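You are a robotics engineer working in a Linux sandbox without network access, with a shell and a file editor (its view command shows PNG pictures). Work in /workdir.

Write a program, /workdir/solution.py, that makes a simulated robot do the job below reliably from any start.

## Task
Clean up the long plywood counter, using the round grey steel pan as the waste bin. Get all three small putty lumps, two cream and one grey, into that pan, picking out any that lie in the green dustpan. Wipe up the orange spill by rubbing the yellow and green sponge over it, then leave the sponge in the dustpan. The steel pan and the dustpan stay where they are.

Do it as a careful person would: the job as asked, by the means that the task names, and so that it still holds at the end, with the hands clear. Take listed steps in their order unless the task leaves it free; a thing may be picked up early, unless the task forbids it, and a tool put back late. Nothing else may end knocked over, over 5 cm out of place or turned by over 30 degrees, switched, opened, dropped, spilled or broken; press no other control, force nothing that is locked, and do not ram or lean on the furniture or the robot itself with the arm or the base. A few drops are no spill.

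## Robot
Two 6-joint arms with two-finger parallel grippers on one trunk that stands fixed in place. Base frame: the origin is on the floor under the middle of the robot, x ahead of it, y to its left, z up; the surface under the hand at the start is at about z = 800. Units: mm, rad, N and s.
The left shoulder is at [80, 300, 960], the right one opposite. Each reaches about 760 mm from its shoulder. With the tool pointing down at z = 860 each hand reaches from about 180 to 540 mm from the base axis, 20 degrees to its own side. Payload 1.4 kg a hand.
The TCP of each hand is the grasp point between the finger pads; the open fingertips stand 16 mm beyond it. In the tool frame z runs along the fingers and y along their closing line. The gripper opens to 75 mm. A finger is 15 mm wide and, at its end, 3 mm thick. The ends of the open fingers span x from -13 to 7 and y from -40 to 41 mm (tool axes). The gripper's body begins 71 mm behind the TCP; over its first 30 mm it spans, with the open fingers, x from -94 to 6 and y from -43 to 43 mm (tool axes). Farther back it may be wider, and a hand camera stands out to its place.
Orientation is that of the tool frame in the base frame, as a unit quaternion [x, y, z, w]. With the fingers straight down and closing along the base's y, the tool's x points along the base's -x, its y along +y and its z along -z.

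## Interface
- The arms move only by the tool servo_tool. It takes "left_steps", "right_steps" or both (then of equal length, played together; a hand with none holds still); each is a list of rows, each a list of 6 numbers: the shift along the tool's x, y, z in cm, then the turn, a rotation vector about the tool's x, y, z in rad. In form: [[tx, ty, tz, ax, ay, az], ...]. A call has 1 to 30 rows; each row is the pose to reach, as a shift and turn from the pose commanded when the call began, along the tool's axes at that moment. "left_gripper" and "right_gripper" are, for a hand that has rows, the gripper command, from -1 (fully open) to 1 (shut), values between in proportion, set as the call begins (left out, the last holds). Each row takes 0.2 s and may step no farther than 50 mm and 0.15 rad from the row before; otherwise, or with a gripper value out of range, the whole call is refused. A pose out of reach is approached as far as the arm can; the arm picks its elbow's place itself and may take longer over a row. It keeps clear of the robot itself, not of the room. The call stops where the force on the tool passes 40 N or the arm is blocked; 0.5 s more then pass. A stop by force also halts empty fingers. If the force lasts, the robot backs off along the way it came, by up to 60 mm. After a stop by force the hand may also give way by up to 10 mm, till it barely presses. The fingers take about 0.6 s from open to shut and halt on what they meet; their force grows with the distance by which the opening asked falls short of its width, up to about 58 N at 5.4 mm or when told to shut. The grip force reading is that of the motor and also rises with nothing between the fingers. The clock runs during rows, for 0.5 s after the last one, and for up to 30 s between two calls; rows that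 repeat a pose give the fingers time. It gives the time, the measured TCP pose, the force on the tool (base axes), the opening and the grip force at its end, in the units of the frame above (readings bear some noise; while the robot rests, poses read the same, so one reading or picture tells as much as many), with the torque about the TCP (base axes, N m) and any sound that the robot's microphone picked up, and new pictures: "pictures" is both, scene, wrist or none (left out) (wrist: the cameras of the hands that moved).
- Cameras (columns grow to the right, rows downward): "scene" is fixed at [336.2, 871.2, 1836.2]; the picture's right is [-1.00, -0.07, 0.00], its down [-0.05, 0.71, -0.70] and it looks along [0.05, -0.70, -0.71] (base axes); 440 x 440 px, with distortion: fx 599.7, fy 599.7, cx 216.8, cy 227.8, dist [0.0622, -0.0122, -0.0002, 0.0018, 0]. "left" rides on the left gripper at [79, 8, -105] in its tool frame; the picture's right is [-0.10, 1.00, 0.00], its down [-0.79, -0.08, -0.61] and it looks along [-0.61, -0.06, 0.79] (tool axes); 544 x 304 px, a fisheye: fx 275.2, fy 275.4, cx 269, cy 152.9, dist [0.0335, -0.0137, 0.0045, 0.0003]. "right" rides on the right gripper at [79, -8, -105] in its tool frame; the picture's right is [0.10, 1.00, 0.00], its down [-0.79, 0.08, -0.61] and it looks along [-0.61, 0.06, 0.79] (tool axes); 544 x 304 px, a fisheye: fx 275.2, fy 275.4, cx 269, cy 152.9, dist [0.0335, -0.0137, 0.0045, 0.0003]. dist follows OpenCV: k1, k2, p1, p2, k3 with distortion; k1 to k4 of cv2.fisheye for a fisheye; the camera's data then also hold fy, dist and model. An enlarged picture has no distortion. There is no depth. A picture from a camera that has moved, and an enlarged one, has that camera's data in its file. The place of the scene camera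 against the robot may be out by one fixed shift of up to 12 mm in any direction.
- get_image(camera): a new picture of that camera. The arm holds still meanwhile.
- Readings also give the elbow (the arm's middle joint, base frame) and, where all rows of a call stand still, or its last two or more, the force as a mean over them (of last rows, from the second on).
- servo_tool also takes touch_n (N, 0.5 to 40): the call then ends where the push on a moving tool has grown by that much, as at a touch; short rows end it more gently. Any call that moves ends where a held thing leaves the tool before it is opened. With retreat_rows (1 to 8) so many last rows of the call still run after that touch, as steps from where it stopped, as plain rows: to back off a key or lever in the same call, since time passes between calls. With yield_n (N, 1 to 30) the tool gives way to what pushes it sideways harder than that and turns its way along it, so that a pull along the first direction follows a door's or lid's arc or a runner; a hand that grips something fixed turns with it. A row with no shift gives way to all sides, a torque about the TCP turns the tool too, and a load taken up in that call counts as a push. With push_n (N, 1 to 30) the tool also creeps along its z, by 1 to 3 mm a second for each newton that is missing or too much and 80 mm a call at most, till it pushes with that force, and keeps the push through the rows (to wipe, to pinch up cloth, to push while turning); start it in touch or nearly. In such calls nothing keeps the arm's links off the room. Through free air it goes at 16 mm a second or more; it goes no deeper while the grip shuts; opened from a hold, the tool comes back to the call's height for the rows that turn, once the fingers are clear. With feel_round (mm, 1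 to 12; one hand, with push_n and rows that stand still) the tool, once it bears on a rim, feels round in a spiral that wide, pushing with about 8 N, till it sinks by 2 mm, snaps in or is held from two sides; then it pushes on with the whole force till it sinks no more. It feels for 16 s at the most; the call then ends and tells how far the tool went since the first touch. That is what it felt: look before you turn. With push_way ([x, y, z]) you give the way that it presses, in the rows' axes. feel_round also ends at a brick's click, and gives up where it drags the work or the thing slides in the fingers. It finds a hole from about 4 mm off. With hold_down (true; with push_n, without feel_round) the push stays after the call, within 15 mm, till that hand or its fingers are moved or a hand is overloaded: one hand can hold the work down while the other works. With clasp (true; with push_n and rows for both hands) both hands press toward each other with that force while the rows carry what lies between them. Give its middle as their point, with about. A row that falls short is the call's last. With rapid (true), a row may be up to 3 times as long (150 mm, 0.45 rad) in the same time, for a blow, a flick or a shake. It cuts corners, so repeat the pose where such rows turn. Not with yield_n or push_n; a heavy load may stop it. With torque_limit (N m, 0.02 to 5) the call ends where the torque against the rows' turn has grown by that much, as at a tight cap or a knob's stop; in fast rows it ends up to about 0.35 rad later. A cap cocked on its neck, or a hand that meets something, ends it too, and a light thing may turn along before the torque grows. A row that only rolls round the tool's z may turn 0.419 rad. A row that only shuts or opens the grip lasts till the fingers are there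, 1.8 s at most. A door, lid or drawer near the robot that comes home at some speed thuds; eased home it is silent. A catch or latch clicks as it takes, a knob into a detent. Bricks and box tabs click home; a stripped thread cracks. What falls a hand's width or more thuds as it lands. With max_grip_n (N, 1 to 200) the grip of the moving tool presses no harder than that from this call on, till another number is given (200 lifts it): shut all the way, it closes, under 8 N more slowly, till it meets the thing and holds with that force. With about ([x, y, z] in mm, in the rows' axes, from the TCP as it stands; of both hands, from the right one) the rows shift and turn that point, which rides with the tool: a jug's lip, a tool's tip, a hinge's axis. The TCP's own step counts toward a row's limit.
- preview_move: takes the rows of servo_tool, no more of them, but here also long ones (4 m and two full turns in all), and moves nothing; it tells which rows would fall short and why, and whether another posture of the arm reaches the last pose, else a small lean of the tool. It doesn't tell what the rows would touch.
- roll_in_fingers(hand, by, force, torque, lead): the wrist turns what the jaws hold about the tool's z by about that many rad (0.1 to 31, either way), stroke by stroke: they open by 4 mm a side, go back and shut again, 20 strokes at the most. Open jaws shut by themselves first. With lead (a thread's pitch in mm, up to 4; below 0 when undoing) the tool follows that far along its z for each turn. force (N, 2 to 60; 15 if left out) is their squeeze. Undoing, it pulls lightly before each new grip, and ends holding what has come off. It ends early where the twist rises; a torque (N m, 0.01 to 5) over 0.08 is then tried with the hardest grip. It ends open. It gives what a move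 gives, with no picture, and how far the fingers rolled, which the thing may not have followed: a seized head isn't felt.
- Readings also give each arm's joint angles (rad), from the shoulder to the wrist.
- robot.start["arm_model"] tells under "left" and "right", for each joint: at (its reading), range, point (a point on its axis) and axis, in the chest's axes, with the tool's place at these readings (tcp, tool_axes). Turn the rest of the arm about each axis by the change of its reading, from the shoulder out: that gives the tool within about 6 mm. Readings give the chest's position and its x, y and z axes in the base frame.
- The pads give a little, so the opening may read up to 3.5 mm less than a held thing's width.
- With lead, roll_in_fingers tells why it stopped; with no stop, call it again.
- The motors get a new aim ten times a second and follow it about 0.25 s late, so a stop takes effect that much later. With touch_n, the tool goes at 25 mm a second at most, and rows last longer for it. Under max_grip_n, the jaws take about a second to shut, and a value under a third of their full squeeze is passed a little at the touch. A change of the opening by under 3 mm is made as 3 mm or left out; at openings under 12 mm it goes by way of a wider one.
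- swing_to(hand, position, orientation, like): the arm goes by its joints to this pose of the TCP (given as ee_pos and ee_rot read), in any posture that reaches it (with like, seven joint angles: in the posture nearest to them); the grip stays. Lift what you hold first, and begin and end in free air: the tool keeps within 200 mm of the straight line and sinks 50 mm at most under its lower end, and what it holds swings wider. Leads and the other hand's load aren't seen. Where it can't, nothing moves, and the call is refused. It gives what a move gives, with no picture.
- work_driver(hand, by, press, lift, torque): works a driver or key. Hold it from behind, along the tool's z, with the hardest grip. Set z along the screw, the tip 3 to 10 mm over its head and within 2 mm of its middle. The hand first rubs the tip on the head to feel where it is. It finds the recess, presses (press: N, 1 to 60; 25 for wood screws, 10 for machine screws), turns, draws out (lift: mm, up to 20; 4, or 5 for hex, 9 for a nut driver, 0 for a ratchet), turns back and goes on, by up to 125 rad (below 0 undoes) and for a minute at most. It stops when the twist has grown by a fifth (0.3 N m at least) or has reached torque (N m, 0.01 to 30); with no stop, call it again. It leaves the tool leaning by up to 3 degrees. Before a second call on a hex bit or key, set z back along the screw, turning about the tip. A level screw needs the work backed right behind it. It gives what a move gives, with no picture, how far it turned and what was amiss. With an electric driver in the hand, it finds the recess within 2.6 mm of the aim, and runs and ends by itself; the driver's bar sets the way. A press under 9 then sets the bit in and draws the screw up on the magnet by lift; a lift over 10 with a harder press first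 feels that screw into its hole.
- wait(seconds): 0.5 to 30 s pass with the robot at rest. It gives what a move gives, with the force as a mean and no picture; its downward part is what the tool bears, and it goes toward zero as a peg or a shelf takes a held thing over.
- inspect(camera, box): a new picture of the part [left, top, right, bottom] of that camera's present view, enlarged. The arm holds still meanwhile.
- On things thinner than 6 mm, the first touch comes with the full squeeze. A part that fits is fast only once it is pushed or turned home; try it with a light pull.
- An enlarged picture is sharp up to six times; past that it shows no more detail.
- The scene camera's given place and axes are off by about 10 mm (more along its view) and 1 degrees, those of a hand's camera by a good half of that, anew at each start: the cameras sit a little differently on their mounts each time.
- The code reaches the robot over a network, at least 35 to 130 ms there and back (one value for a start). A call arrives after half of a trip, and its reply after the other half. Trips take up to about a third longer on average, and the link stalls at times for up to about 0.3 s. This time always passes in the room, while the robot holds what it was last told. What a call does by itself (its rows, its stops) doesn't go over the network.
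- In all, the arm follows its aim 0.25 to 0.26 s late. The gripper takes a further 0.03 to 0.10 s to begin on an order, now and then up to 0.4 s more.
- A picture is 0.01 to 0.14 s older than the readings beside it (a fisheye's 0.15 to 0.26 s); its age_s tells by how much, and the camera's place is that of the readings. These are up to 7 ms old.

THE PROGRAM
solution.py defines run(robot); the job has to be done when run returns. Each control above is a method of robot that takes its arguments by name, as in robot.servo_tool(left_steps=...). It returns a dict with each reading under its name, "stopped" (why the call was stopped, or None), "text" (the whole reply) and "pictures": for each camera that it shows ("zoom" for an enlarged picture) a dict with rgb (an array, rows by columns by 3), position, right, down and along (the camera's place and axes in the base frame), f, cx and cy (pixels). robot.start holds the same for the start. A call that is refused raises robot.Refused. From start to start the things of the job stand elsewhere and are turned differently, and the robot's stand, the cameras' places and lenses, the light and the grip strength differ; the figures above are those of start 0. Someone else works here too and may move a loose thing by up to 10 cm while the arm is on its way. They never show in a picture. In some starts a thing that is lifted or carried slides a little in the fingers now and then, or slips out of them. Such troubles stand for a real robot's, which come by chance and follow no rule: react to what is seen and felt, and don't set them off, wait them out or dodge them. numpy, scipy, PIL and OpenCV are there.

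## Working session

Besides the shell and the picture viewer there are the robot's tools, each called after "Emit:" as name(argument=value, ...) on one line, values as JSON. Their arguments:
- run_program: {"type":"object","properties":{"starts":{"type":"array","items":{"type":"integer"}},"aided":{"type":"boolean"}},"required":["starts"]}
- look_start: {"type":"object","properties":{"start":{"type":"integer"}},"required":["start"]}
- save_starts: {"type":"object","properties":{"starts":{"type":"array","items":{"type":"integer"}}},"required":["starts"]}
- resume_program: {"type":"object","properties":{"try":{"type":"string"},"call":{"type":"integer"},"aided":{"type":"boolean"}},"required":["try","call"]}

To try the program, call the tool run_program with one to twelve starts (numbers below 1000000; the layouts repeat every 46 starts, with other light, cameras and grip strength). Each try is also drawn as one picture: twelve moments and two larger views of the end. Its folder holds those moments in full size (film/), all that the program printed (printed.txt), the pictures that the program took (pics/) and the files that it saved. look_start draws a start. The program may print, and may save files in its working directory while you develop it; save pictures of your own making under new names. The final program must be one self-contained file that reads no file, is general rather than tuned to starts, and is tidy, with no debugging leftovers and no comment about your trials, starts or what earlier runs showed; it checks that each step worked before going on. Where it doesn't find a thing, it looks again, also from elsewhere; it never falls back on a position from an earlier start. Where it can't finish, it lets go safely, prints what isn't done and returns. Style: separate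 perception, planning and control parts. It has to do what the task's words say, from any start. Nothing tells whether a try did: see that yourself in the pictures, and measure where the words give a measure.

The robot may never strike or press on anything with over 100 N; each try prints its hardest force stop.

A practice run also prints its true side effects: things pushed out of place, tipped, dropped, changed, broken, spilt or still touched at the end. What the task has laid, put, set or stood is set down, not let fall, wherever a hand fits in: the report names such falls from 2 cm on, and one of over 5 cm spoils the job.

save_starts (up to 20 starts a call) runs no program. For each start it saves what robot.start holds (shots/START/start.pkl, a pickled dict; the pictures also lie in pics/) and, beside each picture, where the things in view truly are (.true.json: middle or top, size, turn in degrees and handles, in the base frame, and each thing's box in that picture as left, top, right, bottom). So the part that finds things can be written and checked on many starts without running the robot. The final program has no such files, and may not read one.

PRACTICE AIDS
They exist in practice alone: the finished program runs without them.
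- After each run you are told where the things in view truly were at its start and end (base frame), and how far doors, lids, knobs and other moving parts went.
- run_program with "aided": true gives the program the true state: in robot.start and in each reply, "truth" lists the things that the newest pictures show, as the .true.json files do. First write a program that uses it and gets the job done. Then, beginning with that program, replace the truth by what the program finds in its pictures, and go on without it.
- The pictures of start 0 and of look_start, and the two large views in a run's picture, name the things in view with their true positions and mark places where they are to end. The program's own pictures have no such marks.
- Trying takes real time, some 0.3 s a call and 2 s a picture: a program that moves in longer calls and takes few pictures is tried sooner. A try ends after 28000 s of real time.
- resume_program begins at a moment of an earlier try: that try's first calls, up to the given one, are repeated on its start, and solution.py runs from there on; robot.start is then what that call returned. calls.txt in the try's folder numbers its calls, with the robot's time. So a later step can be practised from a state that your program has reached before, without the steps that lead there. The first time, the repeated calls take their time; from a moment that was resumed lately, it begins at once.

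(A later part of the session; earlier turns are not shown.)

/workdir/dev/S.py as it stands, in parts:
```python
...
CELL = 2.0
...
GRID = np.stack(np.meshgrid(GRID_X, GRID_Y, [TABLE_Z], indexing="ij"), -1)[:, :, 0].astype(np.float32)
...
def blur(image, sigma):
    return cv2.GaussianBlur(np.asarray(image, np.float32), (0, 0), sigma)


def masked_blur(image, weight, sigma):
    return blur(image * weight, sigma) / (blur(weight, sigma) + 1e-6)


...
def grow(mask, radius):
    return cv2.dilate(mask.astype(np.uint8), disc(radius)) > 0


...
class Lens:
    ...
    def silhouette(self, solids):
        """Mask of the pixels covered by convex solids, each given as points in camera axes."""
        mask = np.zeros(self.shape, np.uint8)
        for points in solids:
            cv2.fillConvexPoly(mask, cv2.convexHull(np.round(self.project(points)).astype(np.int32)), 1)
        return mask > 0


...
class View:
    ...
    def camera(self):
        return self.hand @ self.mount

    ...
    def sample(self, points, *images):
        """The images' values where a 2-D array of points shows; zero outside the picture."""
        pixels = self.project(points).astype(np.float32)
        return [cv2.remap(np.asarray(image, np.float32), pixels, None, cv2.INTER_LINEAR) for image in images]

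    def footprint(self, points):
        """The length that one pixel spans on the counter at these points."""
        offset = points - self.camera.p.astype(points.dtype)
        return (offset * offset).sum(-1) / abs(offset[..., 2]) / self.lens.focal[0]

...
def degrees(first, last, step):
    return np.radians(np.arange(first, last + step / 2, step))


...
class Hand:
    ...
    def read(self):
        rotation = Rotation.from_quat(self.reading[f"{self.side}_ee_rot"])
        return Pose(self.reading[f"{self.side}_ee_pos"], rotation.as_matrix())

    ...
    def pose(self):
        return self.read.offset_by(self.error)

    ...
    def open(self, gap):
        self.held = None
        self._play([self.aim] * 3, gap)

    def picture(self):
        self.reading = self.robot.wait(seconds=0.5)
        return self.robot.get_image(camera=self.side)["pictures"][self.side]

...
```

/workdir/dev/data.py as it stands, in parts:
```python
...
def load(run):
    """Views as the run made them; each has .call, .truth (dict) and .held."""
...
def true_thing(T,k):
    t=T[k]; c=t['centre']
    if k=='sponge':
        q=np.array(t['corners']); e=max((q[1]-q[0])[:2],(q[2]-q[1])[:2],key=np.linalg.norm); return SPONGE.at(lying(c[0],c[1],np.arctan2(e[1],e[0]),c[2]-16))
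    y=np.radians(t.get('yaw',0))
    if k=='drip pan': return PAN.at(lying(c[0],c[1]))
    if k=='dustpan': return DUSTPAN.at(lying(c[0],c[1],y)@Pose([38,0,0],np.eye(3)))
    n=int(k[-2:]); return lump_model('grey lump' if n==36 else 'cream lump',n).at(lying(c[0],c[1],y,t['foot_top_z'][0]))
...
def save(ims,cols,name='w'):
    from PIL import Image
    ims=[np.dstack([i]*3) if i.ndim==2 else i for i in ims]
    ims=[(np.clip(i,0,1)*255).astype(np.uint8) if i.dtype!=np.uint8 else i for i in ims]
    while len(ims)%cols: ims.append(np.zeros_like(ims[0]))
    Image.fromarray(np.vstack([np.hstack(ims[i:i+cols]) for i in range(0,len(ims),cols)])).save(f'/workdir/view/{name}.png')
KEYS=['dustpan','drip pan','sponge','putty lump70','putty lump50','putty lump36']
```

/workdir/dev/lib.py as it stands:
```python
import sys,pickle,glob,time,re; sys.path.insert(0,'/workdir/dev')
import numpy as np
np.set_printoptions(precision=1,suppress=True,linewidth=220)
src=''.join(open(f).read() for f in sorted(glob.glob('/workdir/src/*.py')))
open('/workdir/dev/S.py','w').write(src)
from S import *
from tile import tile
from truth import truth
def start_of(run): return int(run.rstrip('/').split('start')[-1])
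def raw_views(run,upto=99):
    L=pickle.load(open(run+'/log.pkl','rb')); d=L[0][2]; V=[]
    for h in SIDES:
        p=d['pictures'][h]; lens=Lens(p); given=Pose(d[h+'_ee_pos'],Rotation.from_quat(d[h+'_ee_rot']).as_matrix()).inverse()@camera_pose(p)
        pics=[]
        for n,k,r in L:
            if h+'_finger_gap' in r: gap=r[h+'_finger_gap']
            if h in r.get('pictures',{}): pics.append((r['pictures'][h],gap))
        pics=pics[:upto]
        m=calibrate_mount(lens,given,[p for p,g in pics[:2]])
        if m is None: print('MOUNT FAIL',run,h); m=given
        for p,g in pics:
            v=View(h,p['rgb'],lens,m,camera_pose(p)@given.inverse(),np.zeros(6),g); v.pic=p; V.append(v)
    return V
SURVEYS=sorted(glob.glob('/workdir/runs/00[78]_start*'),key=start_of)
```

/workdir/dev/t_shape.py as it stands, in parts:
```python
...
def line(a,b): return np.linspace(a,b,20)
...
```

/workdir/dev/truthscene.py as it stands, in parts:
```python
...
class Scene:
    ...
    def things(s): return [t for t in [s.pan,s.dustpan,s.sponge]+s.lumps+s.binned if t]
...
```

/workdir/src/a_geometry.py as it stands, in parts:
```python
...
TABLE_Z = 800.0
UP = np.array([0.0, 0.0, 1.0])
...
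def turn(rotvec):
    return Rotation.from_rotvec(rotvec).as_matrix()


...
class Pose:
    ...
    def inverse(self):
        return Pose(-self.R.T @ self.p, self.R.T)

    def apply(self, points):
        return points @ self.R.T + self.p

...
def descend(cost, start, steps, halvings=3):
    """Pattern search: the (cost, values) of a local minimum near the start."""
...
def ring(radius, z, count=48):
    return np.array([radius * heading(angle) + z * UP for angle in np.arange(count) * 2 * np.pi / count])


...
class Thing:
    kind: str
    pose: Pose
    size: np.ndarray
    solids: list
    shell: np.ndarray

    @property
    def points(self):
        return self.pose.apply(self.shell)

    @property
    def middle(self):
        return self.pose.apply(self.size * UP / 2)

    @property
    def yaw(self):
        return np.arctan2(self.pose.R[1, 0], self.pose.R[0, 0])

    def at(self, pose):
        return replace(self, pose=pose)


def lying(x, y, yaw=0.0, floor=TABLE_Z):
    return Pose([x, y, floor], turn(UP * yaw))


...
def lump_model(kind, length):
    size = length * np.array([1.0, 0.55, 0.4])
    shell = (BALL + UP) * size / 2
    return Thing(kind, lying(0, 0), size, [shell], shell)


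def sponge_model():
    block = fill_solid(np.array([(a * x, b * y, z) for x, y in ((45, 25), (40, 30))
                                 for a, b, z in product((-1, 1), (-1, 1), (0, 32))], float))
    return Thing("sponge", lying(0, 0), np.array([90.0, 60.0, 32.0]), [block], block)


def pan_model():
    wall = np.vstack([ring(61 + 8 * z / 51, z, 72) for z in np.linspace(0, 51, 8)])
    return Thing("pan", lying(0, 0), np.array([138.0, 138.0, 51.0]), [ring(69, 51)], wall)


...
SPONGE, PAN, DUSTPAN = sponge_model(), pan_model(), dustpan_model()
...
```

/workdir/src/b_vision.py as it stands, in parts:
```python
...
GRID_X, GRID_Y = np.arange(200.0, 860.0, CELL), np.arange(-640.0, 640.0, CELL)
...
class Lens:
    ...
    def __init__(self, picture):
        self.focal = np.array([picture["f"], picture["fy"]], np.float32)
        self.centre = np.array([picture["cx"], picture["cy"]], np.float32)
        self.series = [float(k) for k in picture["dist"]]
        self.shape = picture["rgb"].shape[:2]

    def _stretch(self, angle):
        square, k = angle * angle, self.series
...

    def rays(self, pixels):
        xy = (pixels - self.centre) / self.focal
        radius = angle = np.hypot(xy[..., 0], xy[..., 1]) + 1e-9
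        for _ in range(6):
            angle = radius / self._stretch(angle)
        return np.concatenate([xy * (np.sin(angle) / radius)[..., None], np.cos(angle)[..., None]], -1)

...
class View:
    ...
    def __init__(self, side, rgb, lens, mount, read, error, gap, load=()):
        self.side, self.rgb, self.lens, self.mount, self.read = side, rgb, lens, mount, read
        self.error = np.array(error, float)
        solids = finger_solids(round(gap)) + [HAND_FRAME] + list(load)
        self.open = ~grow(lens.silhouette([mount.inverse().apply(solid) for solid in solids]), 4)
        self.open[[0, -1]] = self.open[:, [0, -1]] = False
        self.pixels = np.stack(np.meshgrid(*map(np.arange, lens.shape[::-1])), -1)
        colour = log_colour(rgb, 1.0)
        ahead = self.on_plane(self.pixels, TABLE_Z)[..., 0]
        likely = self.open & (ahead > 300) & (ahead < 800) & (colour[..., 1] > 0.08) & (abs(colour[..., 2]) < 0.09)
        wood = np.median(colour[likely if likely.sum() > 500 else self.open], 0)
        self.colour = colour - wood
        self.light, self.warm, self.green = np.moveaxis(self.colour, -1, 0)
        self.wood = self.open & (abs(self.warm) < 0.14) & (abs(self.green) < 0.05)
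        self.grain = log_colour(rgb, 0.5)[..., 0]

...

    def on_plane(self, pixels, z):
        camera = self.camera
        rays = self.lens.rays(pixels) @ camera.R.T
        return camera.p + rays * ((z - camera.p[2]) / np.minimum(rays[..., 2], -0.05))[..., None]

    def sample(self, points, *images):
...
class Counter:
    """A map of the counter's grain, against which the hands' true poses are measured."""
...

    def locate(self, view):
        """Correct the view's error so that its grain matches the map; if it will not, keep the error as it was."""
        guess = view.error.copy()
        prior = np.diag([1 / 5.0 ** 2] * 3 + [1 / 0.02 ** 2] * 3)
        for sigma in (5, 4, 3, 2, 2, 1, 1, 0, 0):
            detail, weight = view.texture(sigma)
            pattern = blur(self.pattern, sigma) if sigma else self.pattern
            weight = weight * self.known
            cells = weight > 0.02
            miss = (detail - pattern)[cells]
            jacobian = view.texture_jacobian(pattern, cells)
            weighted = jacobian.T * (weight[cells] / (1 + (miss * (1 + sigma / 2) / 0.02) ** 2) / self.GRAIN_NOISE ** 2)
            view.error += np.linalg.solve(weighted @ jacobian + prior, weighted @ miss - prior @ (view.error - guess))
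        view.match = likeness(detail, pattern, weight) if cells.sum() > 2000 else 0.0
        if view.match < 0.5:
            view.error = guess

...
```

View /workdir/view/w.png

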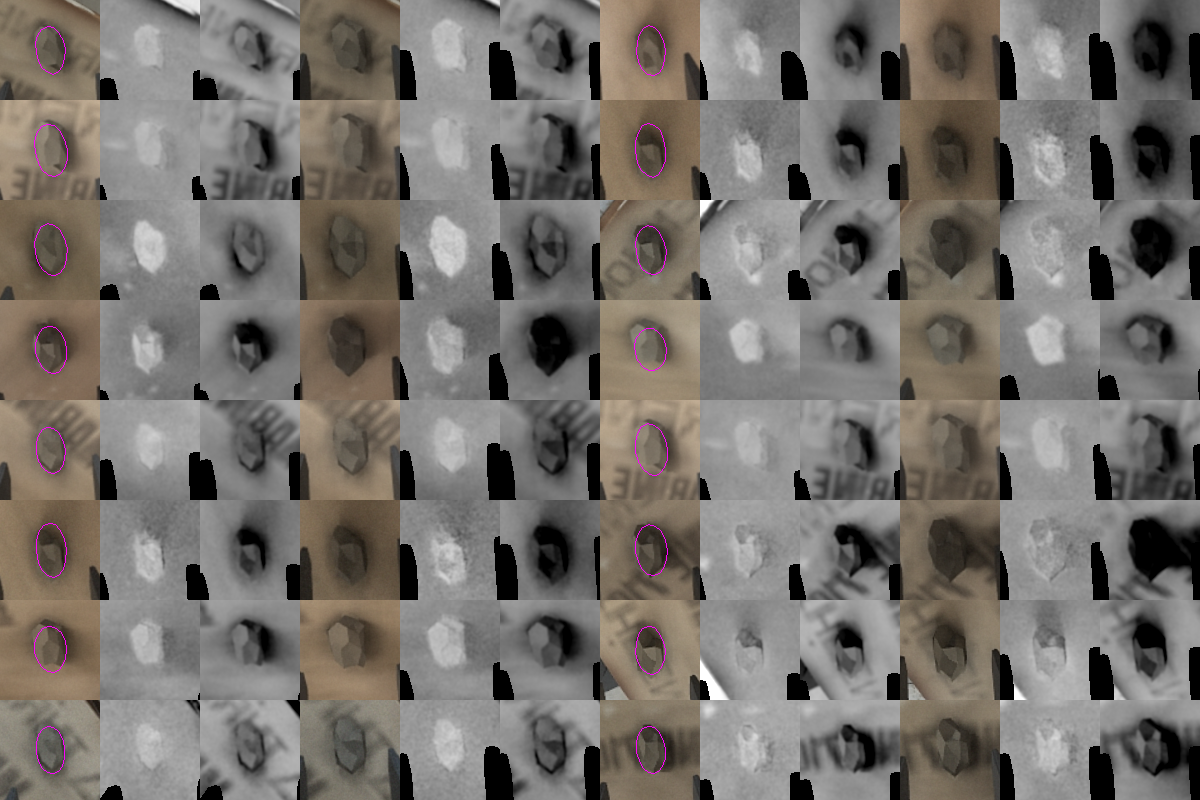

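```bash
cd /workdir; python3 - <<'E'
p='src/a_geometry.py'; s=open(p).read()
s=s.replace('''    solids: list
    shell: np.ndarray

''','''    solids: list
    shell: np.ndarray
    cap: list = field(default_factory=list)

''')
s=s.replace('''    return Thing("sponge", lying(0, 0), np.array([90.0, 60.0, 32.0]), [block], block)''','''    scourer = np.vstack([block * [1, 1, 0] + UP * z for z in (24, 32)])
    return Thing("sponge", lying(0, 0), np.array([90.0, 60.0, 32.0]), [block], block, [scourer])''')
open(p,'w').write(s)
E
cat > src/c_scene.py <<'E'


# =====================================================================================
# Perception: the things on the counter
# =====================================================================================

MAP, MAP_CELL = GRID[::2, ::2], 2 * CELL


def ramp(values, zero, one):
    return np.clip((values - zero) / (one - zero), 0, 1)


def tint(view, name):
    """Per pixel, how much it looks like the named thing: about 1 where it does and 0 on bare wood."""
    light, warm, green = view.light, view.warm, view.green
    leafy, plain = ramp(green, 0.08, 0.2), ramp(abs(green), 0.16, 0.08)
    recipes = {
        "dustpan": lambda: np.maximum(leafy * ramp(warm, 0.15, 0), ramp(light, -0.4, -0.7) * ramp(warm, -0.05, -0.15)),
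        "sponge": lambda: ramp(green, 0.08, 0.16) * ramp(warm, 0, 0.2),
        "cap": lambda: leafy,
        "pan": lambda: plain * np.clip(-warm / 0.2, -0.5, 1.3),
        "cream lump": lambda: plain * np.clip(np.minimum((light + 0.15) / 0.45, (-warm - 0.02) / 0.14), 0, 1),
        "grey lump": lambda: plain * np.clip((0.1 * np.clip(-light, -0.3, 0.6) - warm) / 0.14, -0.7, 1.5),
        "spill": lambda: plain * ramp(light, -0.6, -0.3) * np.clip(warm / 0.4, -0.3, 1.2),
    }
    return recipes[name]().astype(np.float32)


def outline(view, thing, solids=None):
    to_camera = view.camera.inverse() @ thing.pose
    return view.lens.silhouette([to_camera.apply(solid) for solid in (thing.solids if solids is None else solids)])


def laid_out(views, images, usable, z):
    """The images' mean over the views on the map's cells at this height, and its weight."""
    points = MAP + (UP * (z - TABLE_Z)).astype(np.float32)
    summed, total = np.zeros((2,) + MAP.shape[:2], np.float32)
    for view, image, mask in zip(views, images, usable):
        values, seen = view.sample(points, image, mask)
        weight = (seen > 0.99) * np.minimum(1, (1.5 / view.footprint(points)) ** 2)
        summed, total = summed + values * weight, total + weight
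    return summed / (total + 1e-6), total


class Finder:
    """Finds things of one kind in some views, by fitting their outlines to their tint."""

    def __init__(self, kind, views, others):
        self.views = views
        self.usable = [view.open & ~grow(np.any([~view.open] + [outline(view, thing, [thing.shell]) for thing in others], 0), 1)
                       for view in views]
        self.tints = [tint(view, kind) for view in views]

    def seeds(self, thing, where, count):
        """The poses at which the thing's footprint stands out most on the map, among the cells `where`."""
        z = thing.pose.p[2] + thing.size[2] * (1 if thing.kind == "pan" else 0.5)
        mean, weight = laid_out(self.views, self.tints, self.usable, z)
        weight = np.minimum(weight, 0.5)
        half = int(np.linalg.norm(thing.shell[:, :2], axis=1).max() / MAP_CELL) + 6
        yaws = [0.0] if thing.kind == "pan" else np.radians(np.arange(0, 360, 10) if thing.kind == "dustpan" else range(0, 180, 30))

        def average(kernel):
            kernel = kernel.astype(np.float32) / kernel.sum()
            summed, total = (cv2.filter2D(image, -1, kernel, borderType=cv2.BORDER_CONSTANT) for image in (mean * weight, weight))
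            return summed / (total + 0.03)

        responses = []
        for yaw in yaws:
            inside = np.zeros((2 * half + 1,) * 2, np.uint8)
            for solid in thing.solids:
                cells = (solid @ turn(UP * yaw).T)[:, 1::-1] / MAP_CELL + half
                cv2.fillConvexPoly(inside, cv2.convexHull(np.round(cells).astype(np.int32)), 1)
            responses.append(average(inside) - average(grow(inside, 4) & ~grow(inside, 1)))
        response, best = np.where(where, np.max(responses, 0), -1), np.argmax(responses, 0)
        peaks = np.argwhere((response == ndimage.maximum_filter(response, 7)) & (response > 0.05))
        peaks = sorted(map(tuple, peaks), key=lambda cell: -response[cell])[:count]
        return [lying(*MAP[cell][:2], yaws[best[cell]]) for cell in peaks]

    def _sights(self, thing):
        """For each view that shows the thing: its index, a weight, and the mean tint on the thing and round it."""
        sights = []
        for i, (view, image, usable) in enumerate(zip(self.views, self.tints, self.usable)):
            size = view.footprint(thing.middle)
            whole = outline(view, thing)
            body = whole & ~outline(view, thing, thing.cap)
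            around = grow(whole, int(np.clip(12 / size, 4, 14))) & ~grow(body, 1) & usable
            inside = body & usable
            if min(inside.sum(), around.sum()) > 20:
                weight = min(1, 1.5 / size) ** 2 * min(1, (whole & usable).sum() * size ** 2 / thing.size[:2].prod() * 2)
                sights.append((i, weight, image[inside].mean(), image[around].mean()))
        return sights

    def contrast(self, thing):
        """How well the thing stands out where it is put: about 1 at best, 0 where it is not or does not show."""
        sights = self._sights(thing)
        return sum(weight * (on - off) for _, weight, on, off in sights) / (sum(sight[1] for sight in sights) + 0.1)

    def fit(self, thing, resize=False):
        """The thing shifted, turned and perhaps resized so that its outline covers its tint best."""
        for step in (8.0, 3.0):
            layers = []
            for i, weight, on, off in self._sights(thing):
                view, usable = self.views[i], self.usable[i]
                scale = usable * np.float32(weight * view.footprint(thing.middle) ** 2 / thing.size[:2].prod())
                layers.append((view, (self.tints[i] - off - max(on - off, 0.3) / 2) * scale,
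                               (tint(view, "cap") - 0.5) * scale if thing.cap else None))

            def varied(x, y, yaw, growth, start=thing):
                model = lump_model(start.kind, np.clip(start.size[0] + growth, 25, 85)) if resize else start
                return model.at(lying(*(start.pose.p[:2] + [x, y]), start.yaw + yaw, start.pose.p[2]))

            def misfit(change):
                trial, total = varied(*change), 1e-4 * np.hypot(*change[:2])
                for view, gain, cap_gain in layers:
                    body = outline(view, trial)
                    if trial.cap:
                        cap = outline(view, trial, trial.cap)
                        total, body = total - cap_gain[cap].sum(), body & ~cap
                    total -= gain[body].sum()
                return total

            swing = 0 if thing.kind == "pan" else min(0.4, 2 * step / thing.size[0])
            thing = varied(*descend(misfit, np.zeros(4), (step, step, swing, step * resize), 2)[1])
        return thing
E
cat > dev/t_find.py <<'E'
from data import *
def show(t,T):
    d=t.pose.p-T.pose.p; dy=np.degrees((t.yaw-T.yaw+np.pi/2)%np.pi-np.pi/2)
    return f"({d[0]:4.0f},{d[1]:4.0f},{0 if t.kind=='pan' else dy:4.0f})"
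for run in sys.argv[1:]:
    V=load(run)[:14]; T={k:true_thing(V[-1].truth,k) for k in KEYS}; line=f'{start_of(run):3d}'
    where=(MAP[...,0]>250)&(MAP[...,0]<780)&(abs(MAP[...,1])<520)
    for k,model,others in (('dustpan',DUSTPAN,[]),('drip pan',PAN,[]),('sponge',SPONGE,[]),('putty lump50',lump_model('cream lump',55),['drip pan']),('putty lump36',lump_model('grey lump',38),['drip pan','putty lump50','putty lump70','sponge'])):
        t0=time.time(); F=Finder(model.kind,V,[T[o] for o in others]); S=F.seeds(model,where,3 if 'lump' in k else 2)
        R=[F.fit(model.at(p),'lump' in k) for p in S]; R=sorted([(F.contrast(r),r) for r in R],key=lambda x:-x[0])
        line+=f' | {model.kind[:5]} {time.time()-t0:.0f}s'
        for c,r in R:
            kk=min((k,'putty lump70') if k=='putty lump50' else (k,),key=lambda k:np.linalg.norm(T[k].pose.p-r.pose.p))
            ok=np.linalg.norm(T[kk].pose.p-r.pose.p)<30
            line+=f' {c:.2f}'+(show(r,T[kk]) if ok else f'[{r.pose.p[0]:.0f},{r.pose.p[1]:.0f}]')+(f'L{r.size[0]:.0f}' if 'lump' in k else '')
    print(line,flush=True)
E
cd dev; python3 t_find.py ../runs/013_start{3,0,12} ../runs/014_start{7,39}
```

```text
  3 | dustp 1s 0.77(   1,  -3,   1) 0.53[534,-320] | pan 0s 0.70[352,544] 0.68(  -4,   0,   0) | spong 1s 0.51(  -2,  -7,  -1) 0.50(  -2,  -7,  -4) | cream 0s 0.76(   2,  -8,   7)L62 0.67(  -3,  -3,   3)L49 0.38[414,464]L49 | grey  1s 1.02[498,-344]L42 0.79[601,-251]L66 0.70[604,-353]L66
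  0 | dustp 1s 0.78(   2,  -0,   0) 0.51[598,-270] | pan 0s 0.73(  -5,  -1,   0) 0.35[183,-11] | spong 1s 0.93(  -1,   0,  -0) 0.92(  -1,   0,   0) | cream 0s 0.81(  -2,  -3,  -4)L49 0.81(   1,  -1,   0)L64 0.44[468,516]L47 | grey  1s 1.05[544,-276]L44 0.76[648,-209]L62 0.76[648,-327]L61
 12 | dustp 1s 0.78(   1,  -0,   0) 0.53[598,-269] | pan 0s 0.75(  -5,  -1,   0) 0.35[185,-11] | spong 1s 0.73(  -1,  -1,  -1) 0.72(  -0,   0,  -1) | cream 0s 0.84(  -2,  -2,   5)L49 0.81(   0,  -2,  -1)L66 0.48[466,516]L47 | grey  1s 1.13[544,-284]L37 0.79[648,-281]L62 0.79[648,-203]L64
  7 | dustp 1s 0.85(   0,   1,  -1) 0.55[546,-318] | pan 0s 0.73(  -6,  -0,   0) 0.69[359,545] | spong 1s 0.88(  -2,  -1,   0) 0.88(  -1,  -1,  -0) | cream 0s 0.82(  -4,  -4,  -5)L49 0.72(   0,  -1,   3)L64 0.39[416,465]L46 | grey  1s 0.97[500,-336]L44 0.81[598,-245]L69 0.72[598,-376]L60
 39 | dustp 1s 0.79(   2,   0,   0) 0.55[600,-267] | pan 0s 0.71(  -6,  -0,   0) 0.32[189,-13] | spong 1s 0.92(  -2,  -0,  -0) 0.91(  -2,  -0,  -1) | cream 0s 0.80(   1,  -1,   1)L64 0.77(  -5,  -3,  -3)L48 0.44[466,517]L46 | grey  1s 0.78[650,-194]L60 0.77[650,-259]L60 0.76[539,297]L41
```

```bash
cd /workdir; python3 - <<'E'
p='src/a_geometry.py'; s=open(p).read()
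s=s.replace('''np.array([138.0, 138.0, 51.0]), [ring(69, 51)], wall)''','''np.array([138.0, 138.0, 51.0]), [np.vstack([ring(61, 0), ring(69, 51)])], wall,
                 [ring(69, 51)])''')
open(p,'w').write(s)
p='src/b_vision.py'; s=open(p).read()
s=s.replace('''        self.shape = picture["rgb"].shape[:2]
''','''        self.shape = picture["rgb"].shape[:2]
        self.rays = self._rays(np.stack(np.meshgrid(*map(np.arange, self.shape[::-1])), -1))
''').replace("    def rays(self, pixels):","    def _rays(self, pixels):")
s=s.replace('''        self.pixels = np.stack(np.meshgrid(*map(np.arange, lens.shape[::-1])), -1)
''','').replace("self.on_plane(self.pixels, TABLE_Z)[..., 0]","self.ground()[..., 0]")
s=s.replace('''    def on_plane(self, pixels, z):
        camera = self.camera
        rays = self.lens.rays(pixels) @ camera.R.T
        return camera.p + rays * ((z - camera.p[2]) / np.minimum(rays[..., 2], -0.05))[..., None]
''','''    def ground(self):
        """For each pixel, where its ray meets the plane of the counter."""
        camera = self.camera
        rays = self.lens.rays @ camera.R.T
        return camera.p + rays * ((TABLE_Z - camera.p[2]) / np.minimum(rays[..., 2], -0.05))[..., None]
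''')
s=s.replace('''        self.colour = colour - wood
        self.light, self.warm, self.green = np.moveaxis(self.colour, -1, 0)''','''        self.light, self.warm, self.green = np.moveaxis(colour - wood, -1, 0)''')
s=s.replace('''    def locate(self, view):''','''    def holds(self, points, margin=0.0):
        x, y = points[..., 0], points[..., 1]
        return (x > self.edge + margin) & (x < GRID_X[-1] - margin) & (abs(y) < GRID_Y[-1] - margin)

    def locate(self, view):''')
open(p,'w').write(s)

p='src/c_scene.py'; s=open(p).read()
a=s.index('def tint('); b=s.index('def outline(')
s=s[:a]+'''def tint(view, name):
    """Per pixel, how much it looks like the named thing: about 1 where it does and 0 on bare wood."""
    light, warm, green = view.light, view.warm, view.green
    leafy, plain, black = ramp(green, 0.08, 0.2), ramp(abs(green), 0.16, 0.08), ramp(light, -0.6, -0.9) * ramp(warm, -0.12, -0.22)
    recipes = {
        "dustpan": lambda: np.maximum(leafy * ramp(warm, 0.15, 0), ramp(light, -0.4, -0.7) * ramp(warm, -0.05, -0.15)),
        "sponge": lambda: ramp(green, 0.08, 0.16) * ramp(warm, 0, 0.2),
        "scourer": lambda: leafy,
        "pan": lambda: plain * np.clip(-warm / 0.2, -0.5, 1.3),
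        "cream lump": lambda: plain * np.clip(np.minimum((light + 0.15) / 0.45, (-warm - 0.02) / 0.14), 0, 1),
        "grey lump": lambda: plain * (1 - black) * np.clip((0.1 * np.clip(-light, -0.6, 0.6) - warm) / 0.14, -0.7, 1.2),
        "spill": lambda: plain * ramp(light, -0.6, -0.3) * np.clip(warm / 0.4, -0.3, 1.2),
    }
    return recipes[name]().astype(np.float32)


def outline(view, pose, solids):
    to_camera = view.camera.inverse() @ pose
    return view.lens.silhouette([to_camera.apply(solid) for solid in solids])


def faces(view, thing):
    """The masks of the thing's body and, if it has one, of its top."""
    whole = outline(view, thing.pose, thing.solids)
    if not thing.cap:
        return [whole]
    cap = outline(view, thing.pose, thing.cap)
    return [whole & ~cap, cap]


def bare(view, counter, things, margin=7.0):
    """Mask of the pixels that show the counter or what is on it, but not these things."""
    mask = view.open & counter.holds(view.ground(), 4)
    for thing in things:
        mask &= ~grow(outline(view, thing.pose, thing.solids), int(margin / view.footprint(thing.middle)) + 1)
    return mask


'''+s[s.index('def laid_out('):s.index('class Finder')]+'''class Finder:
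    """Finds things of one kind in some views, by fitting their outlines to their tint."""

    def __init__(self, kind, views, counter, others):
        self.views, self.usable = views, [bare(view, counter, others) for view in views]
        names = [kind, "scourer"] if kind == "sponge" else [kind]
        self.tints = [np.dstack([tint(view, name) for name in names]) for view in views]

    def search(self, thing, where, count, resize=False):
        """The likeliest places of the thing among the map's cells `where`, as (contrast, thing), best first."""
        fits = [self.fit(thing.at(pose), resize) for pose in self._seeds(thing, where)[:count]]
        return sorted([(self.contrast(fit), fit) for fit in fits], key=lambda found: -found[0])

    def _seeds(self, thing, where):
        """The poses at which the thing's footprint stands out on the map, best first."""
        mean, weight = laid_out(self.views, [image[..., 0] for image in self.tints], self.usable, TABLE_Z + 0.6 * thing.size[2])
        weight = np.minimum(weight, 0.5)
        half = int(np.linalg.norm(thing.shell[:, :2], axis=1).max() / MAP_CELL) + 6
        yaws = np.radians({"pan": [0], "dustpan": range(0, 360, 10)}.get(thing.kind, range(0, 180, 30)))

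        def average(mask):
            kernel = mask.astype(np.float32) / mask.sum()
            summed, total = (cv2.filter2D(image, -1, kernel, borderType=cv2.BORDER_CONSTANT) for image in (mean * weight, weight))
            return summed / (total + 0.03)

        responses = []
        for yaw in yaws:
            inside = np.zeros((2 * half + 1,) * 2, np.uint8)
            for solid in thing.solids:
                cells = (solid @ turn(UP * yaw).T)[:, 1::-1] / MAP_CELL + half
                cv2.fillConvexPoly(inside, cv2.convexHull(np.round(cells).astype(np.int32)), 1)
            responses.append(average(inside) - average(grow(inside, 4) & ~grow(inside, 1)))
        response, best = np.where(where, np.max(responses, 0), -1), np.argmax(responses, 0)
        peaks = np.argwhere((response == ndimage.maximum_filter(response, half)) & (response > 0.03))
        return [lying(*MAP[cell][:2], yaws[best[cell]]) for cell in sorted(map(tuple, peaks), key=lambda cell: -response[cell])]

    def _sights(self, thing):
        """For each view that shows the thing: its index, a weight, the tints on each of its faces and those round it."""
        for i, (view, image, usable) in enumerate(zip(self.views, self.tints, self.usable)):
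            size, masks = view.footprint(thing.middle), faces(view, thing)
            whole = np.any(masks, 0)
            around = grow(whole, int(np.clip(12 / size, 4, 14))) & ~grow(whole, 1) & usable
            area = (whole & usable).sum()
            if min(area, around.sum()) > 20:
                weight = min(1, 1.5 / size) ** 2 * min(1, 1.5 * area * size ** 2 / thing.size[:2].prod())
                yield i, weight, [image[mask & usable] for mask in masks], image[around]

    def contrast(self, thing):
        """How well the thing stands out all round where it is put: about 1 at best, 0 where it is not or does not show."""
        summed, total = 0.0, 0.1
        for _, weight, parts, around in self._sights(thing):
            on = max(part[:, 0].mean() for part in parts if len(part) > 10)
            summed, total = summed + weight * (on - np.percentile(around[:, 0], 70)), total + weight
        return summed / total

    def fit(self, thing, resize=False):
        """The thing shifted, turned and perhaps resized so that its outline parts the tints best."""
        for step in (8.0, 4.0, 2.0):
            layers = []
            for i, weight, parts, around in self._sights(thing):
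                view, off = self.views[i], around.mean(0)
                scale = self.usable[i] * np.float32(weight * view.footprint(thing.middle) ** 2 / thing.size[:2].prod())
                lifts = [np.maximum(part.mean(0) - off, 0.1) if len(part) else 0 * off for part in parts]
                layers.append((view, [(self.tints[i] - off - lift / 2) @ lift * scale for lift in lifts]))

            def varied(x, y, yaw, growth, start=thing):
                model = lump_model(start.kind, np.clip(start.size[0] + growth, 25, 85)) if resize else start
                return model.at(lying(*(start.pose.p[:2] + [x, y]), start.yaw + yaw, start.pose.p[2]))

            def misfit(change, layers=layers):
                trial = varied(*change)
                return 5e-5 * np.hypot(*change[:2]) - sum(gain[mask].sum() for view, gains in layers
                                                          for gain, mask in zip(gains, faces(view, trial)))

            swing = 0 if thing.kind == "pan" else min(0.4, 2 * step / thing.size[0])
            thing = varied(*descend(misfit, np.zeros(4), (step, step, swing, step * resize), 2)[1])
        return thing
'''
open(p,'w').write(s)
E
cat > dev/t_find.py <<'E'
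from data import *
def show(t,T):
    d=t.pose.p-T.pose.p; dy=np.degrees((t.yaw-T.yaw+np.pi/2)%np.pi-np.pi/2)
    return f"({d[0]:.0f},{d[1]:.0f},{0 if t.kind=='pan' else dy:.0f})"
for run in sys.argv[1:]:
    V=load(run)[:14]; T={k:true_thing(V[-1].truth,k) for k in KEYS}; line=f'{start_of(run):3d}'; C=counter_of(run,V)
    where=C.holds(MAP,10)&(MAP[...,0]<780)&(abs(MAP[...,1])<520); t0=time.time()
    for k,model,others in (('dustpan',DUSTPAN,[]),('drip pan',PAN,[]),('sponge',SPONGE,[]),('putty lump50',lump_model('cream lump',55),['drip pan']),('putty lump36',lump_model('grey lump',38),['drip pan','putty lump50','putty lump70','sponge'])):
        R=Finder(model.kind,V,C,[T[o] for o in others]).search(model,where,4 if 'lump' in k else 2,'lump' in k)
        line+=f' | {model.kind[:2]}'
        for c,r in R[:3 if 'lump' in k else 2]:
            kk=min((k,'putty lump70') if k=='putty lump50' else (k,),key=lambda k:np.linalg.norm(T[k].pose.p-r.pose.p))
            ok=np.linalg.norm(T[kk].pose.p-r.pose.p)<30
            line+=f' {c:.2f}'+(show(r,T[kk]) if ok else f'[{r.pose.p[0]:.0f},{r.pose.p[1]:.0f}]')+(f'L{r.size[0]:.0f}' if 'lump' in k else '')
    print(line.replace('0.','.'),f'{time.time()-t0:.0f}s',flush=True)
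E
cat >> dev/data.py <<'E'
def counter_of(run,V):
    import os,copy
    f=run+'/counter.pkl'
    if not os.path.exists(f):
        E=[v.error.copy() for v in V[:14]]; C=Counter(V[:14])
        for v,e in zip(V,E): v.error=e
        pickle.dump(C.__dict__,open(f,'wb'))
    C=Counter.__new__(Counter); C.__dict__=pickle.load(open(f,'rb')); return C
E
cd dev; (python3 t_find.py ../runs/013_* > /tmp/a.txt & python3 t_find.py ../runs/014_* > /tmp/b.txt; wait); cat /tmp/a.txt /tmp/b.txt
```

```text
  0 | du .87(1,-1,0) .32[294,-16] | pa .94(-2,-1,0) .23[484,445] | sp .78(-0,0,-0) .77(-0,0,-1) | cr .87(1,-2,0)L65 .84(-1,-3,0)L48 .49[469,515]L46 | gr .55[468,511]L39 .43[764,192]L42 .40[760,220]L40 6s
 12 | du .87(0,1,1) .63(-24,-3,-14) | pa .95(-3,-1,0) .59[598,-270] | sp .74(-1,-1,-0) .74(-0,-0,-1) | cr .88(1,-1,1)L66 .86(-2,-2,3)L49 .51[466,516]L46 | gr .65(-3,-1,6)L36 .58[464,514]L40 .35[756,216]L46 6s
 15 | du .81(-0,-6,-1) .34[290,594] | pa .84(-2,-2,0) .73[373,562] | sp .52(-2,-5,-1) .51(-2,-8,-0) | cr .80(-5,-4,-4)L50 .74(1,-11,7)L64 .43[416,467]L48 | gr .56[414,464]L40 .42[708,188]L39 .36[710,172]L40 5s
 19 | du .88(2,0,0) .06[568,172] | pa .92(-2,-1,0) .18[388,498] | sp .68(0,-2,-0) | cr .88(1,-2,0)L64 .35(-6,-2,12)L53 .12[360,388]L55 | gr .70(-5,-6,7)L36 .41[656,286]L42 .40[664,239]L43 4s
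 28 | du .89(1,-2,-0) .30[194,-54] | pa .90(0,-2,0) .52[501,-278] | sp .83(1,-2,1) .83(1,-2,-0) | cr .87(1,-5,1)L66 .83(-2,-4,-6)L48 .43[364,520]L49 | gr .61(-1,-1,12)L36 .54[363,517]L42 .42[668,199]L40 5s
  3 | du .80(0,-3,0) .34[281,561] | pa .82(-3,-1,0) .80[368,558] | sp .37(-8,-15,-77) .15(0,-0,1) | cr .87(2,-8,6)L64 .56(-3,-2,3)L49 .42[416,466]L47 | gr .46[412,462]L38 .42[708,188]L37 .42[718,119]L38 5s
 32 | du .87(0,2,0) .13[320,607] | pa .88(-4,0,0) .27[488,448] | sp .90(-2,0,-0) | cr .87(1,-0,-1)L65 .74(-3,-3,-1)L44 .49[468,514]L46 | gr .80(-4,-3,5)L34 .49[466,512]L38 .45[760,202]L42 5s
 34 | du .86(1,1,0) | pa .92(-6,-0,0) .29[481,499] | sp .65(-14,-14,-82) | cr .87(-2,-1,-1)L64 .72(-5,-3,2)L47 .15[516,516]L55 | gr .53(-7,-4,4)L36 .44[758,232]L46 .38[754,284]L38 5s
  1 | du .88(1,0,-0) .32[256,-52] | pa .90(-3,0,0) .60[548,-268] | sp .92(-1,-1,0) .90(-1,0,-0) | cr .87(0,0,2)L66 .85(-2,-2,1)L48 .48[416,516]L43 | gr .58[412,514]L38 .47[714,192]L38 .43[708,232]L38 6s
 15 | du .81(-2,-6,0) .31[292,582] | pa .85(-2,-3,0) .73[370,560] | sp .52(-2,-4,-1) .52(-3,-8,1) | cr .84(-4,-3,-6)L47 .71(1,-10,4)L66 .46[418,465]L45 | gr .51[413,465]L38 .43[708,188]L38 .38[710,175]L42 6s
 19 | du .88(2,1,0) .07[573,189] | pa .92(-2,-1,0) .18[386,502] | sp .68(0,-2,-1) | cr .87(1,-2,2)L65 .39(-5,-4,4)L51 .12[360,391]L54 | gr .70(-5,-5,7)L36 .41[664,238]L40 .41[657,286]L39 4s
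  2 | du .88(0,0,0) -.06[296,-8] | pa .94(-2,-0,0) .54[549,-270] | sp .76(-1,-0,-0) | cr .88(0,-2,1)L66 .82(-2,-3,1)L46 .51[417,516]L43 | gr .53[412,516]L38 .43[708,232]L40 .42[712,204]L42 5s
 22 | du .47[598,-320] .27[328,546] | pa .92(-3,0,0) .71[427,560] | sp .77(-1,-0,1) .76(-1,-0,1) | cr .86(2,-1,4)L65 .75(-4,-3,-3)L45 .42[466,461]L48 | gr .48[464,460]L42 .45[756,186]L41 .41[756,166]L50 5s
 39 | du .88(2,2,0) .16[321,616] | pa .93(-3,0,0) .57[600,-268] | sp .92(-2,-1,1) .92(-2,-1,1) | cr .85(2,-0,4)L66 .78(-5,-4,-6)L48 .47[465,516]L48 | gr .51[464,512]L42 .44[756,236]L42 .40[755,228]L50 6s
  7 | du .88(-0,2,-1) .23[280,536] | pa .88(-3,-1,0) .74[368,554] | sp .73(-1,-1,-0) .72(-1,-1,-0) | cr .84(-4,-4,-1)L49 .79(0,-1,3)L64 .39[416,464]L51 | gr .49[412,461]L42 .42[706,184]L42 .40[716,112]L41 5s
  9 | du .76(-5,0,-1) .15[234,613] | pa .90(-6,1,0) .55[760,-517] | sp .79(-3,2,0) .78(-3,3,-2) | cr .82(-4,-2,-2)L47 .75(-7,1,5)L62 .45[368,518]L43 | gr .66[436,-264]L44 .47[364,516]L38 .39[661,208]L40 5s
```

```bash
cd /workdir/dev; python3 - <<'E'
from data import *
ims=[]
for run in ['013_start0','013_start15','013_start3','014_start1','014_start2','014_start22','014_start39','014_start7','014_start9']:
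    run='/workdir/runs/'+run
    V=load(run)[:14]; T={k:true_thing(V[-1].truth,k) for k in KEYS}; C=counter_of(run,V)
    F=Finder('grey lump',V,C,[T[o] for o in ['drip pan','putty lump50','putty lump70','sponge']])
    g=T['putty lump36']; f=F.fit(g,True)
    print(start_of(run),C.edge,g.pose.p,f.pose.p-g.pose.p,round(F.contrast(g),2),round(F.contrast(f),2),' '.join(f"{i}:w{w:.1f},{p[0].mean():.1f}/{np.percentile(a,70):.1f}" for i,w,p,a in F._sights(f) if w>0.15))
    m,w=laid_out(V,[t[...,0] for t in F.tints],F.usable,808)
    im=np.dstack([(np.clip(0.3+m*0.7,0,1)*(w>0.02)*255).astype(np.uint8)]*3)[10:150,30:].copy()
    im=cv2.resize(im,None,fx=1.8,fy=1.8)
    cv2.circle(im,(int(((g.pose.p[1]+640)/4-30)*1.8),int(((g.pose.p[0]-200)/4-10)*1.8)),16,(255,0,255),1); ims.append(im)
save(ims,3)
E
```

```text
0 356.0 [394. 182. 800.] [-2.5 -0.5  0. ] 0.32 0.34 0:w1.0,0.9/0.6 2:w0.7,0.9/0.5 4:w1.0,1.0/0.8 6:w1.0,0.8/0.5 7:w0.9,1.0/0.5 11:w0.3,0.9/0.6 13:w0.3,1.0/0.6
15 306.0 [359. 132. 800.] [-4.5 -1.   0. ] 0.18 0.22 0:w1.0,0.8/0.6 2:w0.6,0.9/0.6 4:w0.8,1.0/1.1 6:w1.0,0.8/0.5 7:w0.8,0.9/0.6 11:w0.5,1.0/0.7 13:w0.4,0.9/0.5
3 302.0 [341.  97. 800.] [-2. -4.  0.] 0.19 0.22 0:w0.8,0.9/0.8 2:w0.5,0.9/0.7 4:w0.6,1.0/1.0 7:w1.0,1.0/0.7 8:w0.2,0.5/0.5 10:w0.2,0.7/0.8 11:w0.6,1.1/0.7 13:w0.6,1.0/0.5
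1 306.0 [413. 212. 800.] [-7.5 -4.   0. ] 0.19 0.23 0:w1.0,0.9/0.7 2:w0.7,0.9/0.7 3:w1.0,1.0/0.8 4:w1.0,1.0/1.0 6:w1.0,0.9/0.6 7:w0.9,1.0/0.6 11:w0.3,1.0/0.7 13:w0.3,1.0/0.7
2 308.0 [372. 161. 800.] [-2. -4.  0.] 0.2 0.26 0:w1.0,0.9/0.6 2:w0.7,0.9/0.6 4:w1.0,0.9/0.9 6:w1.0,0.9/0.5 11:w0.4,1.1/0.6 13:w0.4,1.0/0.6
22 356.0 [420. 278. 800.] [-4. -3.  0.] 0.38 0.46 0:w1.0,0.9/0.4 3:w0.2,0.7/0.4 4:w1.0,0.8/0.5 6:w1.0,0.8/0.3 7:w0.7,0.9/0.3 11:w0.2,1.0/0.4 13:w0.2,0.9/0.4
39 356.0 [394. 202. 800.] [-4.  -4.5  0. ] 0.25 0.33 0:w1.0,0.9/0.6 2:w0.7,0.9/0.6 4:w1.0,0.9/0.7 6:w1.0,0.9/0.5 7:w0.9,1.0/0.6 11:w0.3,1.0/0.6 13:w0.3,1.0/0.6
7 294.0 [348. 187. 800.] [-3. -4.  0.] 0.28 0.31 0:w1.0,1.0/0.7 2:w0.8,1.0/0.7 4:w1.0,1.0/0.9 6:w1.0,0.9/0.6 7:w1.0,1.0/0.6 11:w0.3,1.1/0.7 13:w0.3,1.0/0.6
9 240.0 [340. 157. 800.] [0. 0. 0.] 0.23 0.23 0:w1.0,1.0/0.7 2:w0.8,0.9/0.6 4:w0.9,1.0/1.0 6:w1.0,0.9/0.6 7:w1.0,1.0/0.7 11:w0.5,1.1/0.8 13:w0.4,1.0/0.6
```

View /workdir/view/w.png

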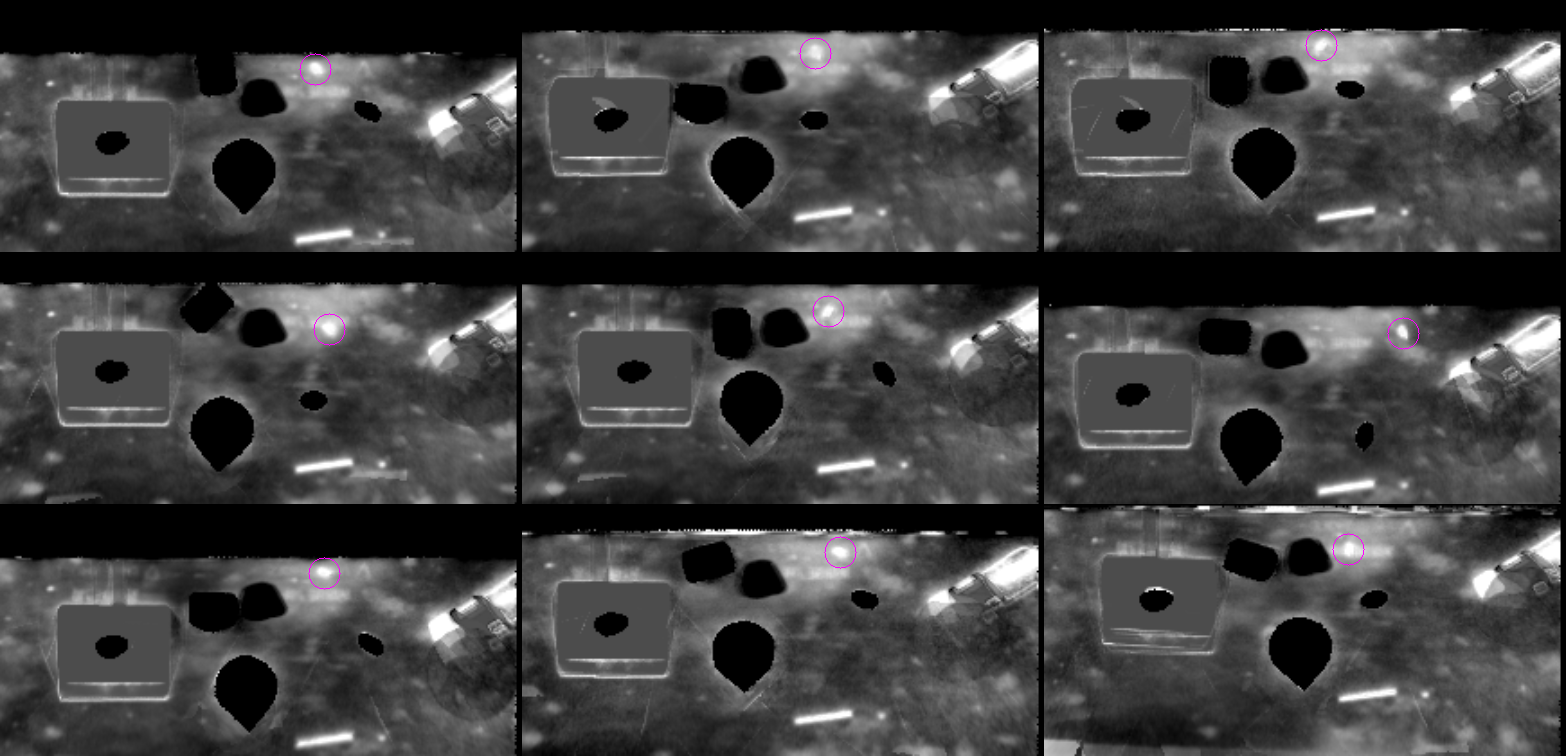

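```bash
cd /workdir/dev; cat > t_grey2.py <<'E'
from data import *
out=[]
for run in sorted(glob.glob('/workdir/runs/01[34]_*')):
    V=load(run)[:14]; T={k:true_thing(V[-1].truth,k) for k in KEYS}; C=counter_of(run,V)
    U=[bare(v,C,[T[o] for o in KEYS[:5]]) for v in V]
    M=[laid_out(V,[getattr(v,n) for v in V],U,807) for n in ('light','warm','green')]
    out.append((start_of(run),np.array([m[0] for m in M]),M[0][1],{k:t.pose.p for k,t in T.items()},C.edge))
pickle.dump(out,open('/tmp/grey.pkl','wb'))
E
python3 t_grey2.py; cat > t_grey3.py <<'E'
from data import *
D=pickle.load(open('/tmp/grey.pkl','rb'))
def blob(m,w):
    w=np.minimum(w,0.3); c=masked_blur(m,w,1.3); cw=blur(w,1.3)
    S=[]
    for a in np.arange(8)*np.pi/4:
        sh=(6.5*np.cos(a),6.5*np.sin(a)); S.append((ndimage.shift(c*cw,sh,order=1),ndimage.shift(cw,sh,order=1)))
    P=[(S[i][0]+S[i+4][0]+1e-3*c)/(S[i][1]+S[i+4][1]+1e-3) for i in range(4)]
    return c-np.max(P,0), c-np.mean(P,0), cw
for k in (0,0.1,0.2,0.3,0.45):
  line=f'k={k}'
  for s,M,w,P,edge in D:
    off=P['dustpan'][:2]-[500,-270]; x,y=MAP[...,0],MAP[...,1]
    ok=(x>edge+12)&(x<780)&(abs(y)<520)&(np.hypot(x-460-off[0],y-500-off[1])>110)&~((y>440+off[1])&(x<470+off[0]))&(np.hypot(x-390-off[0],y-60-off[1])>60)
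    b,mean,cw=blob(-M[1]-k*M[0],w); ok&=cw>0.15
    d=np.hypot(x-P['putty lump36'][0],y-P['putty lump36'][1]); f=np.where(ok&(d>25),b,-1); i=np.unravel_index(f.argmax(),f.shape)
    line+=f' {s}:{b[d<12].max()*1000:.0f}/{f.max()*1000:.0f}'+(f'@{x[i]-off[0]:.0f},{y[i]-off[1]:.0f}' if f.max()>0.7*b[d<12].max() else '')
  print(line)
E
python3 t_grey3.py
```

```text
k=0 0:42/90@442,-396 12:91/66@710,328 15:28/123@400,-282 19:108/114@302,-198 28:73/83@301,-168 3:39/122@400,-282 32:116/66 34:83/65@706,326 1:42/65@376,-408 15:29/117@400,-282 19:108/112@302,-198 2:30/70@712,328 22:55/65@706,330 39:39/58@710,328 7:34/64@708,326 9:36/65@715,323
k=0.1 0:66/96@442,-396 12:117/73 15:43/142@400,-286 19:120/110@302,-202 28:102/105@301,164 3:46/135@400,-286 32:135/78 34:101/84@698,246 1:65/81@724,148 15:45/135@400,-282 19:122/113@302,-202 2:53/85@704,248 22:81/80@722,150 39:57/82@702,248 7:58/86@704,246 9:50/84@707,247
k=0.2 0:98/111@706,248 12:138/104@722,148 15:77/179@560,-402 19:136/115@302,-258 28:131/117@709,248 3:82/144@396,-282 32:151/109@702,248 34:117/116@698,246 1:87/114@704,248 15:79/163@560,-402 19:137/117@302,-202 2:83/120@704,248 22:106/111@702,250 39:83/113@702,248 7:87/116@704,246 9:72/113@707,247
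k=0.3 0:134/146@706,248 12:155/136@722,148 15:114/222@560,-402 19:151/150@706,250 28:148/150@709,248 3:129/156@396,-282 32:174/140@702,248 34:135/147@698,246 1:111/147@704,248 15:114/201@560,-402 19:153/152@706,250 2:118/156@704,248 22:129/143@702,250 39:113/147@722,148 7:115/148@704,250 9:112/146@723,147
k=0.45 0:189/197@706,248 12:179/184@722,148 15:171/285@560,-402 19:175/204@706,250 28:180/200@709,248 3:199/188@704,250 32:214/187@702,248 34:169/195@698,246 1:146/198@704,248 15:172/257@560,-402 19:178/206@706,250 2:183/209@704,248 22:171/190@702,250 39:165/201@722,148 7:160/197@704,250 9:175/195@723,147
```

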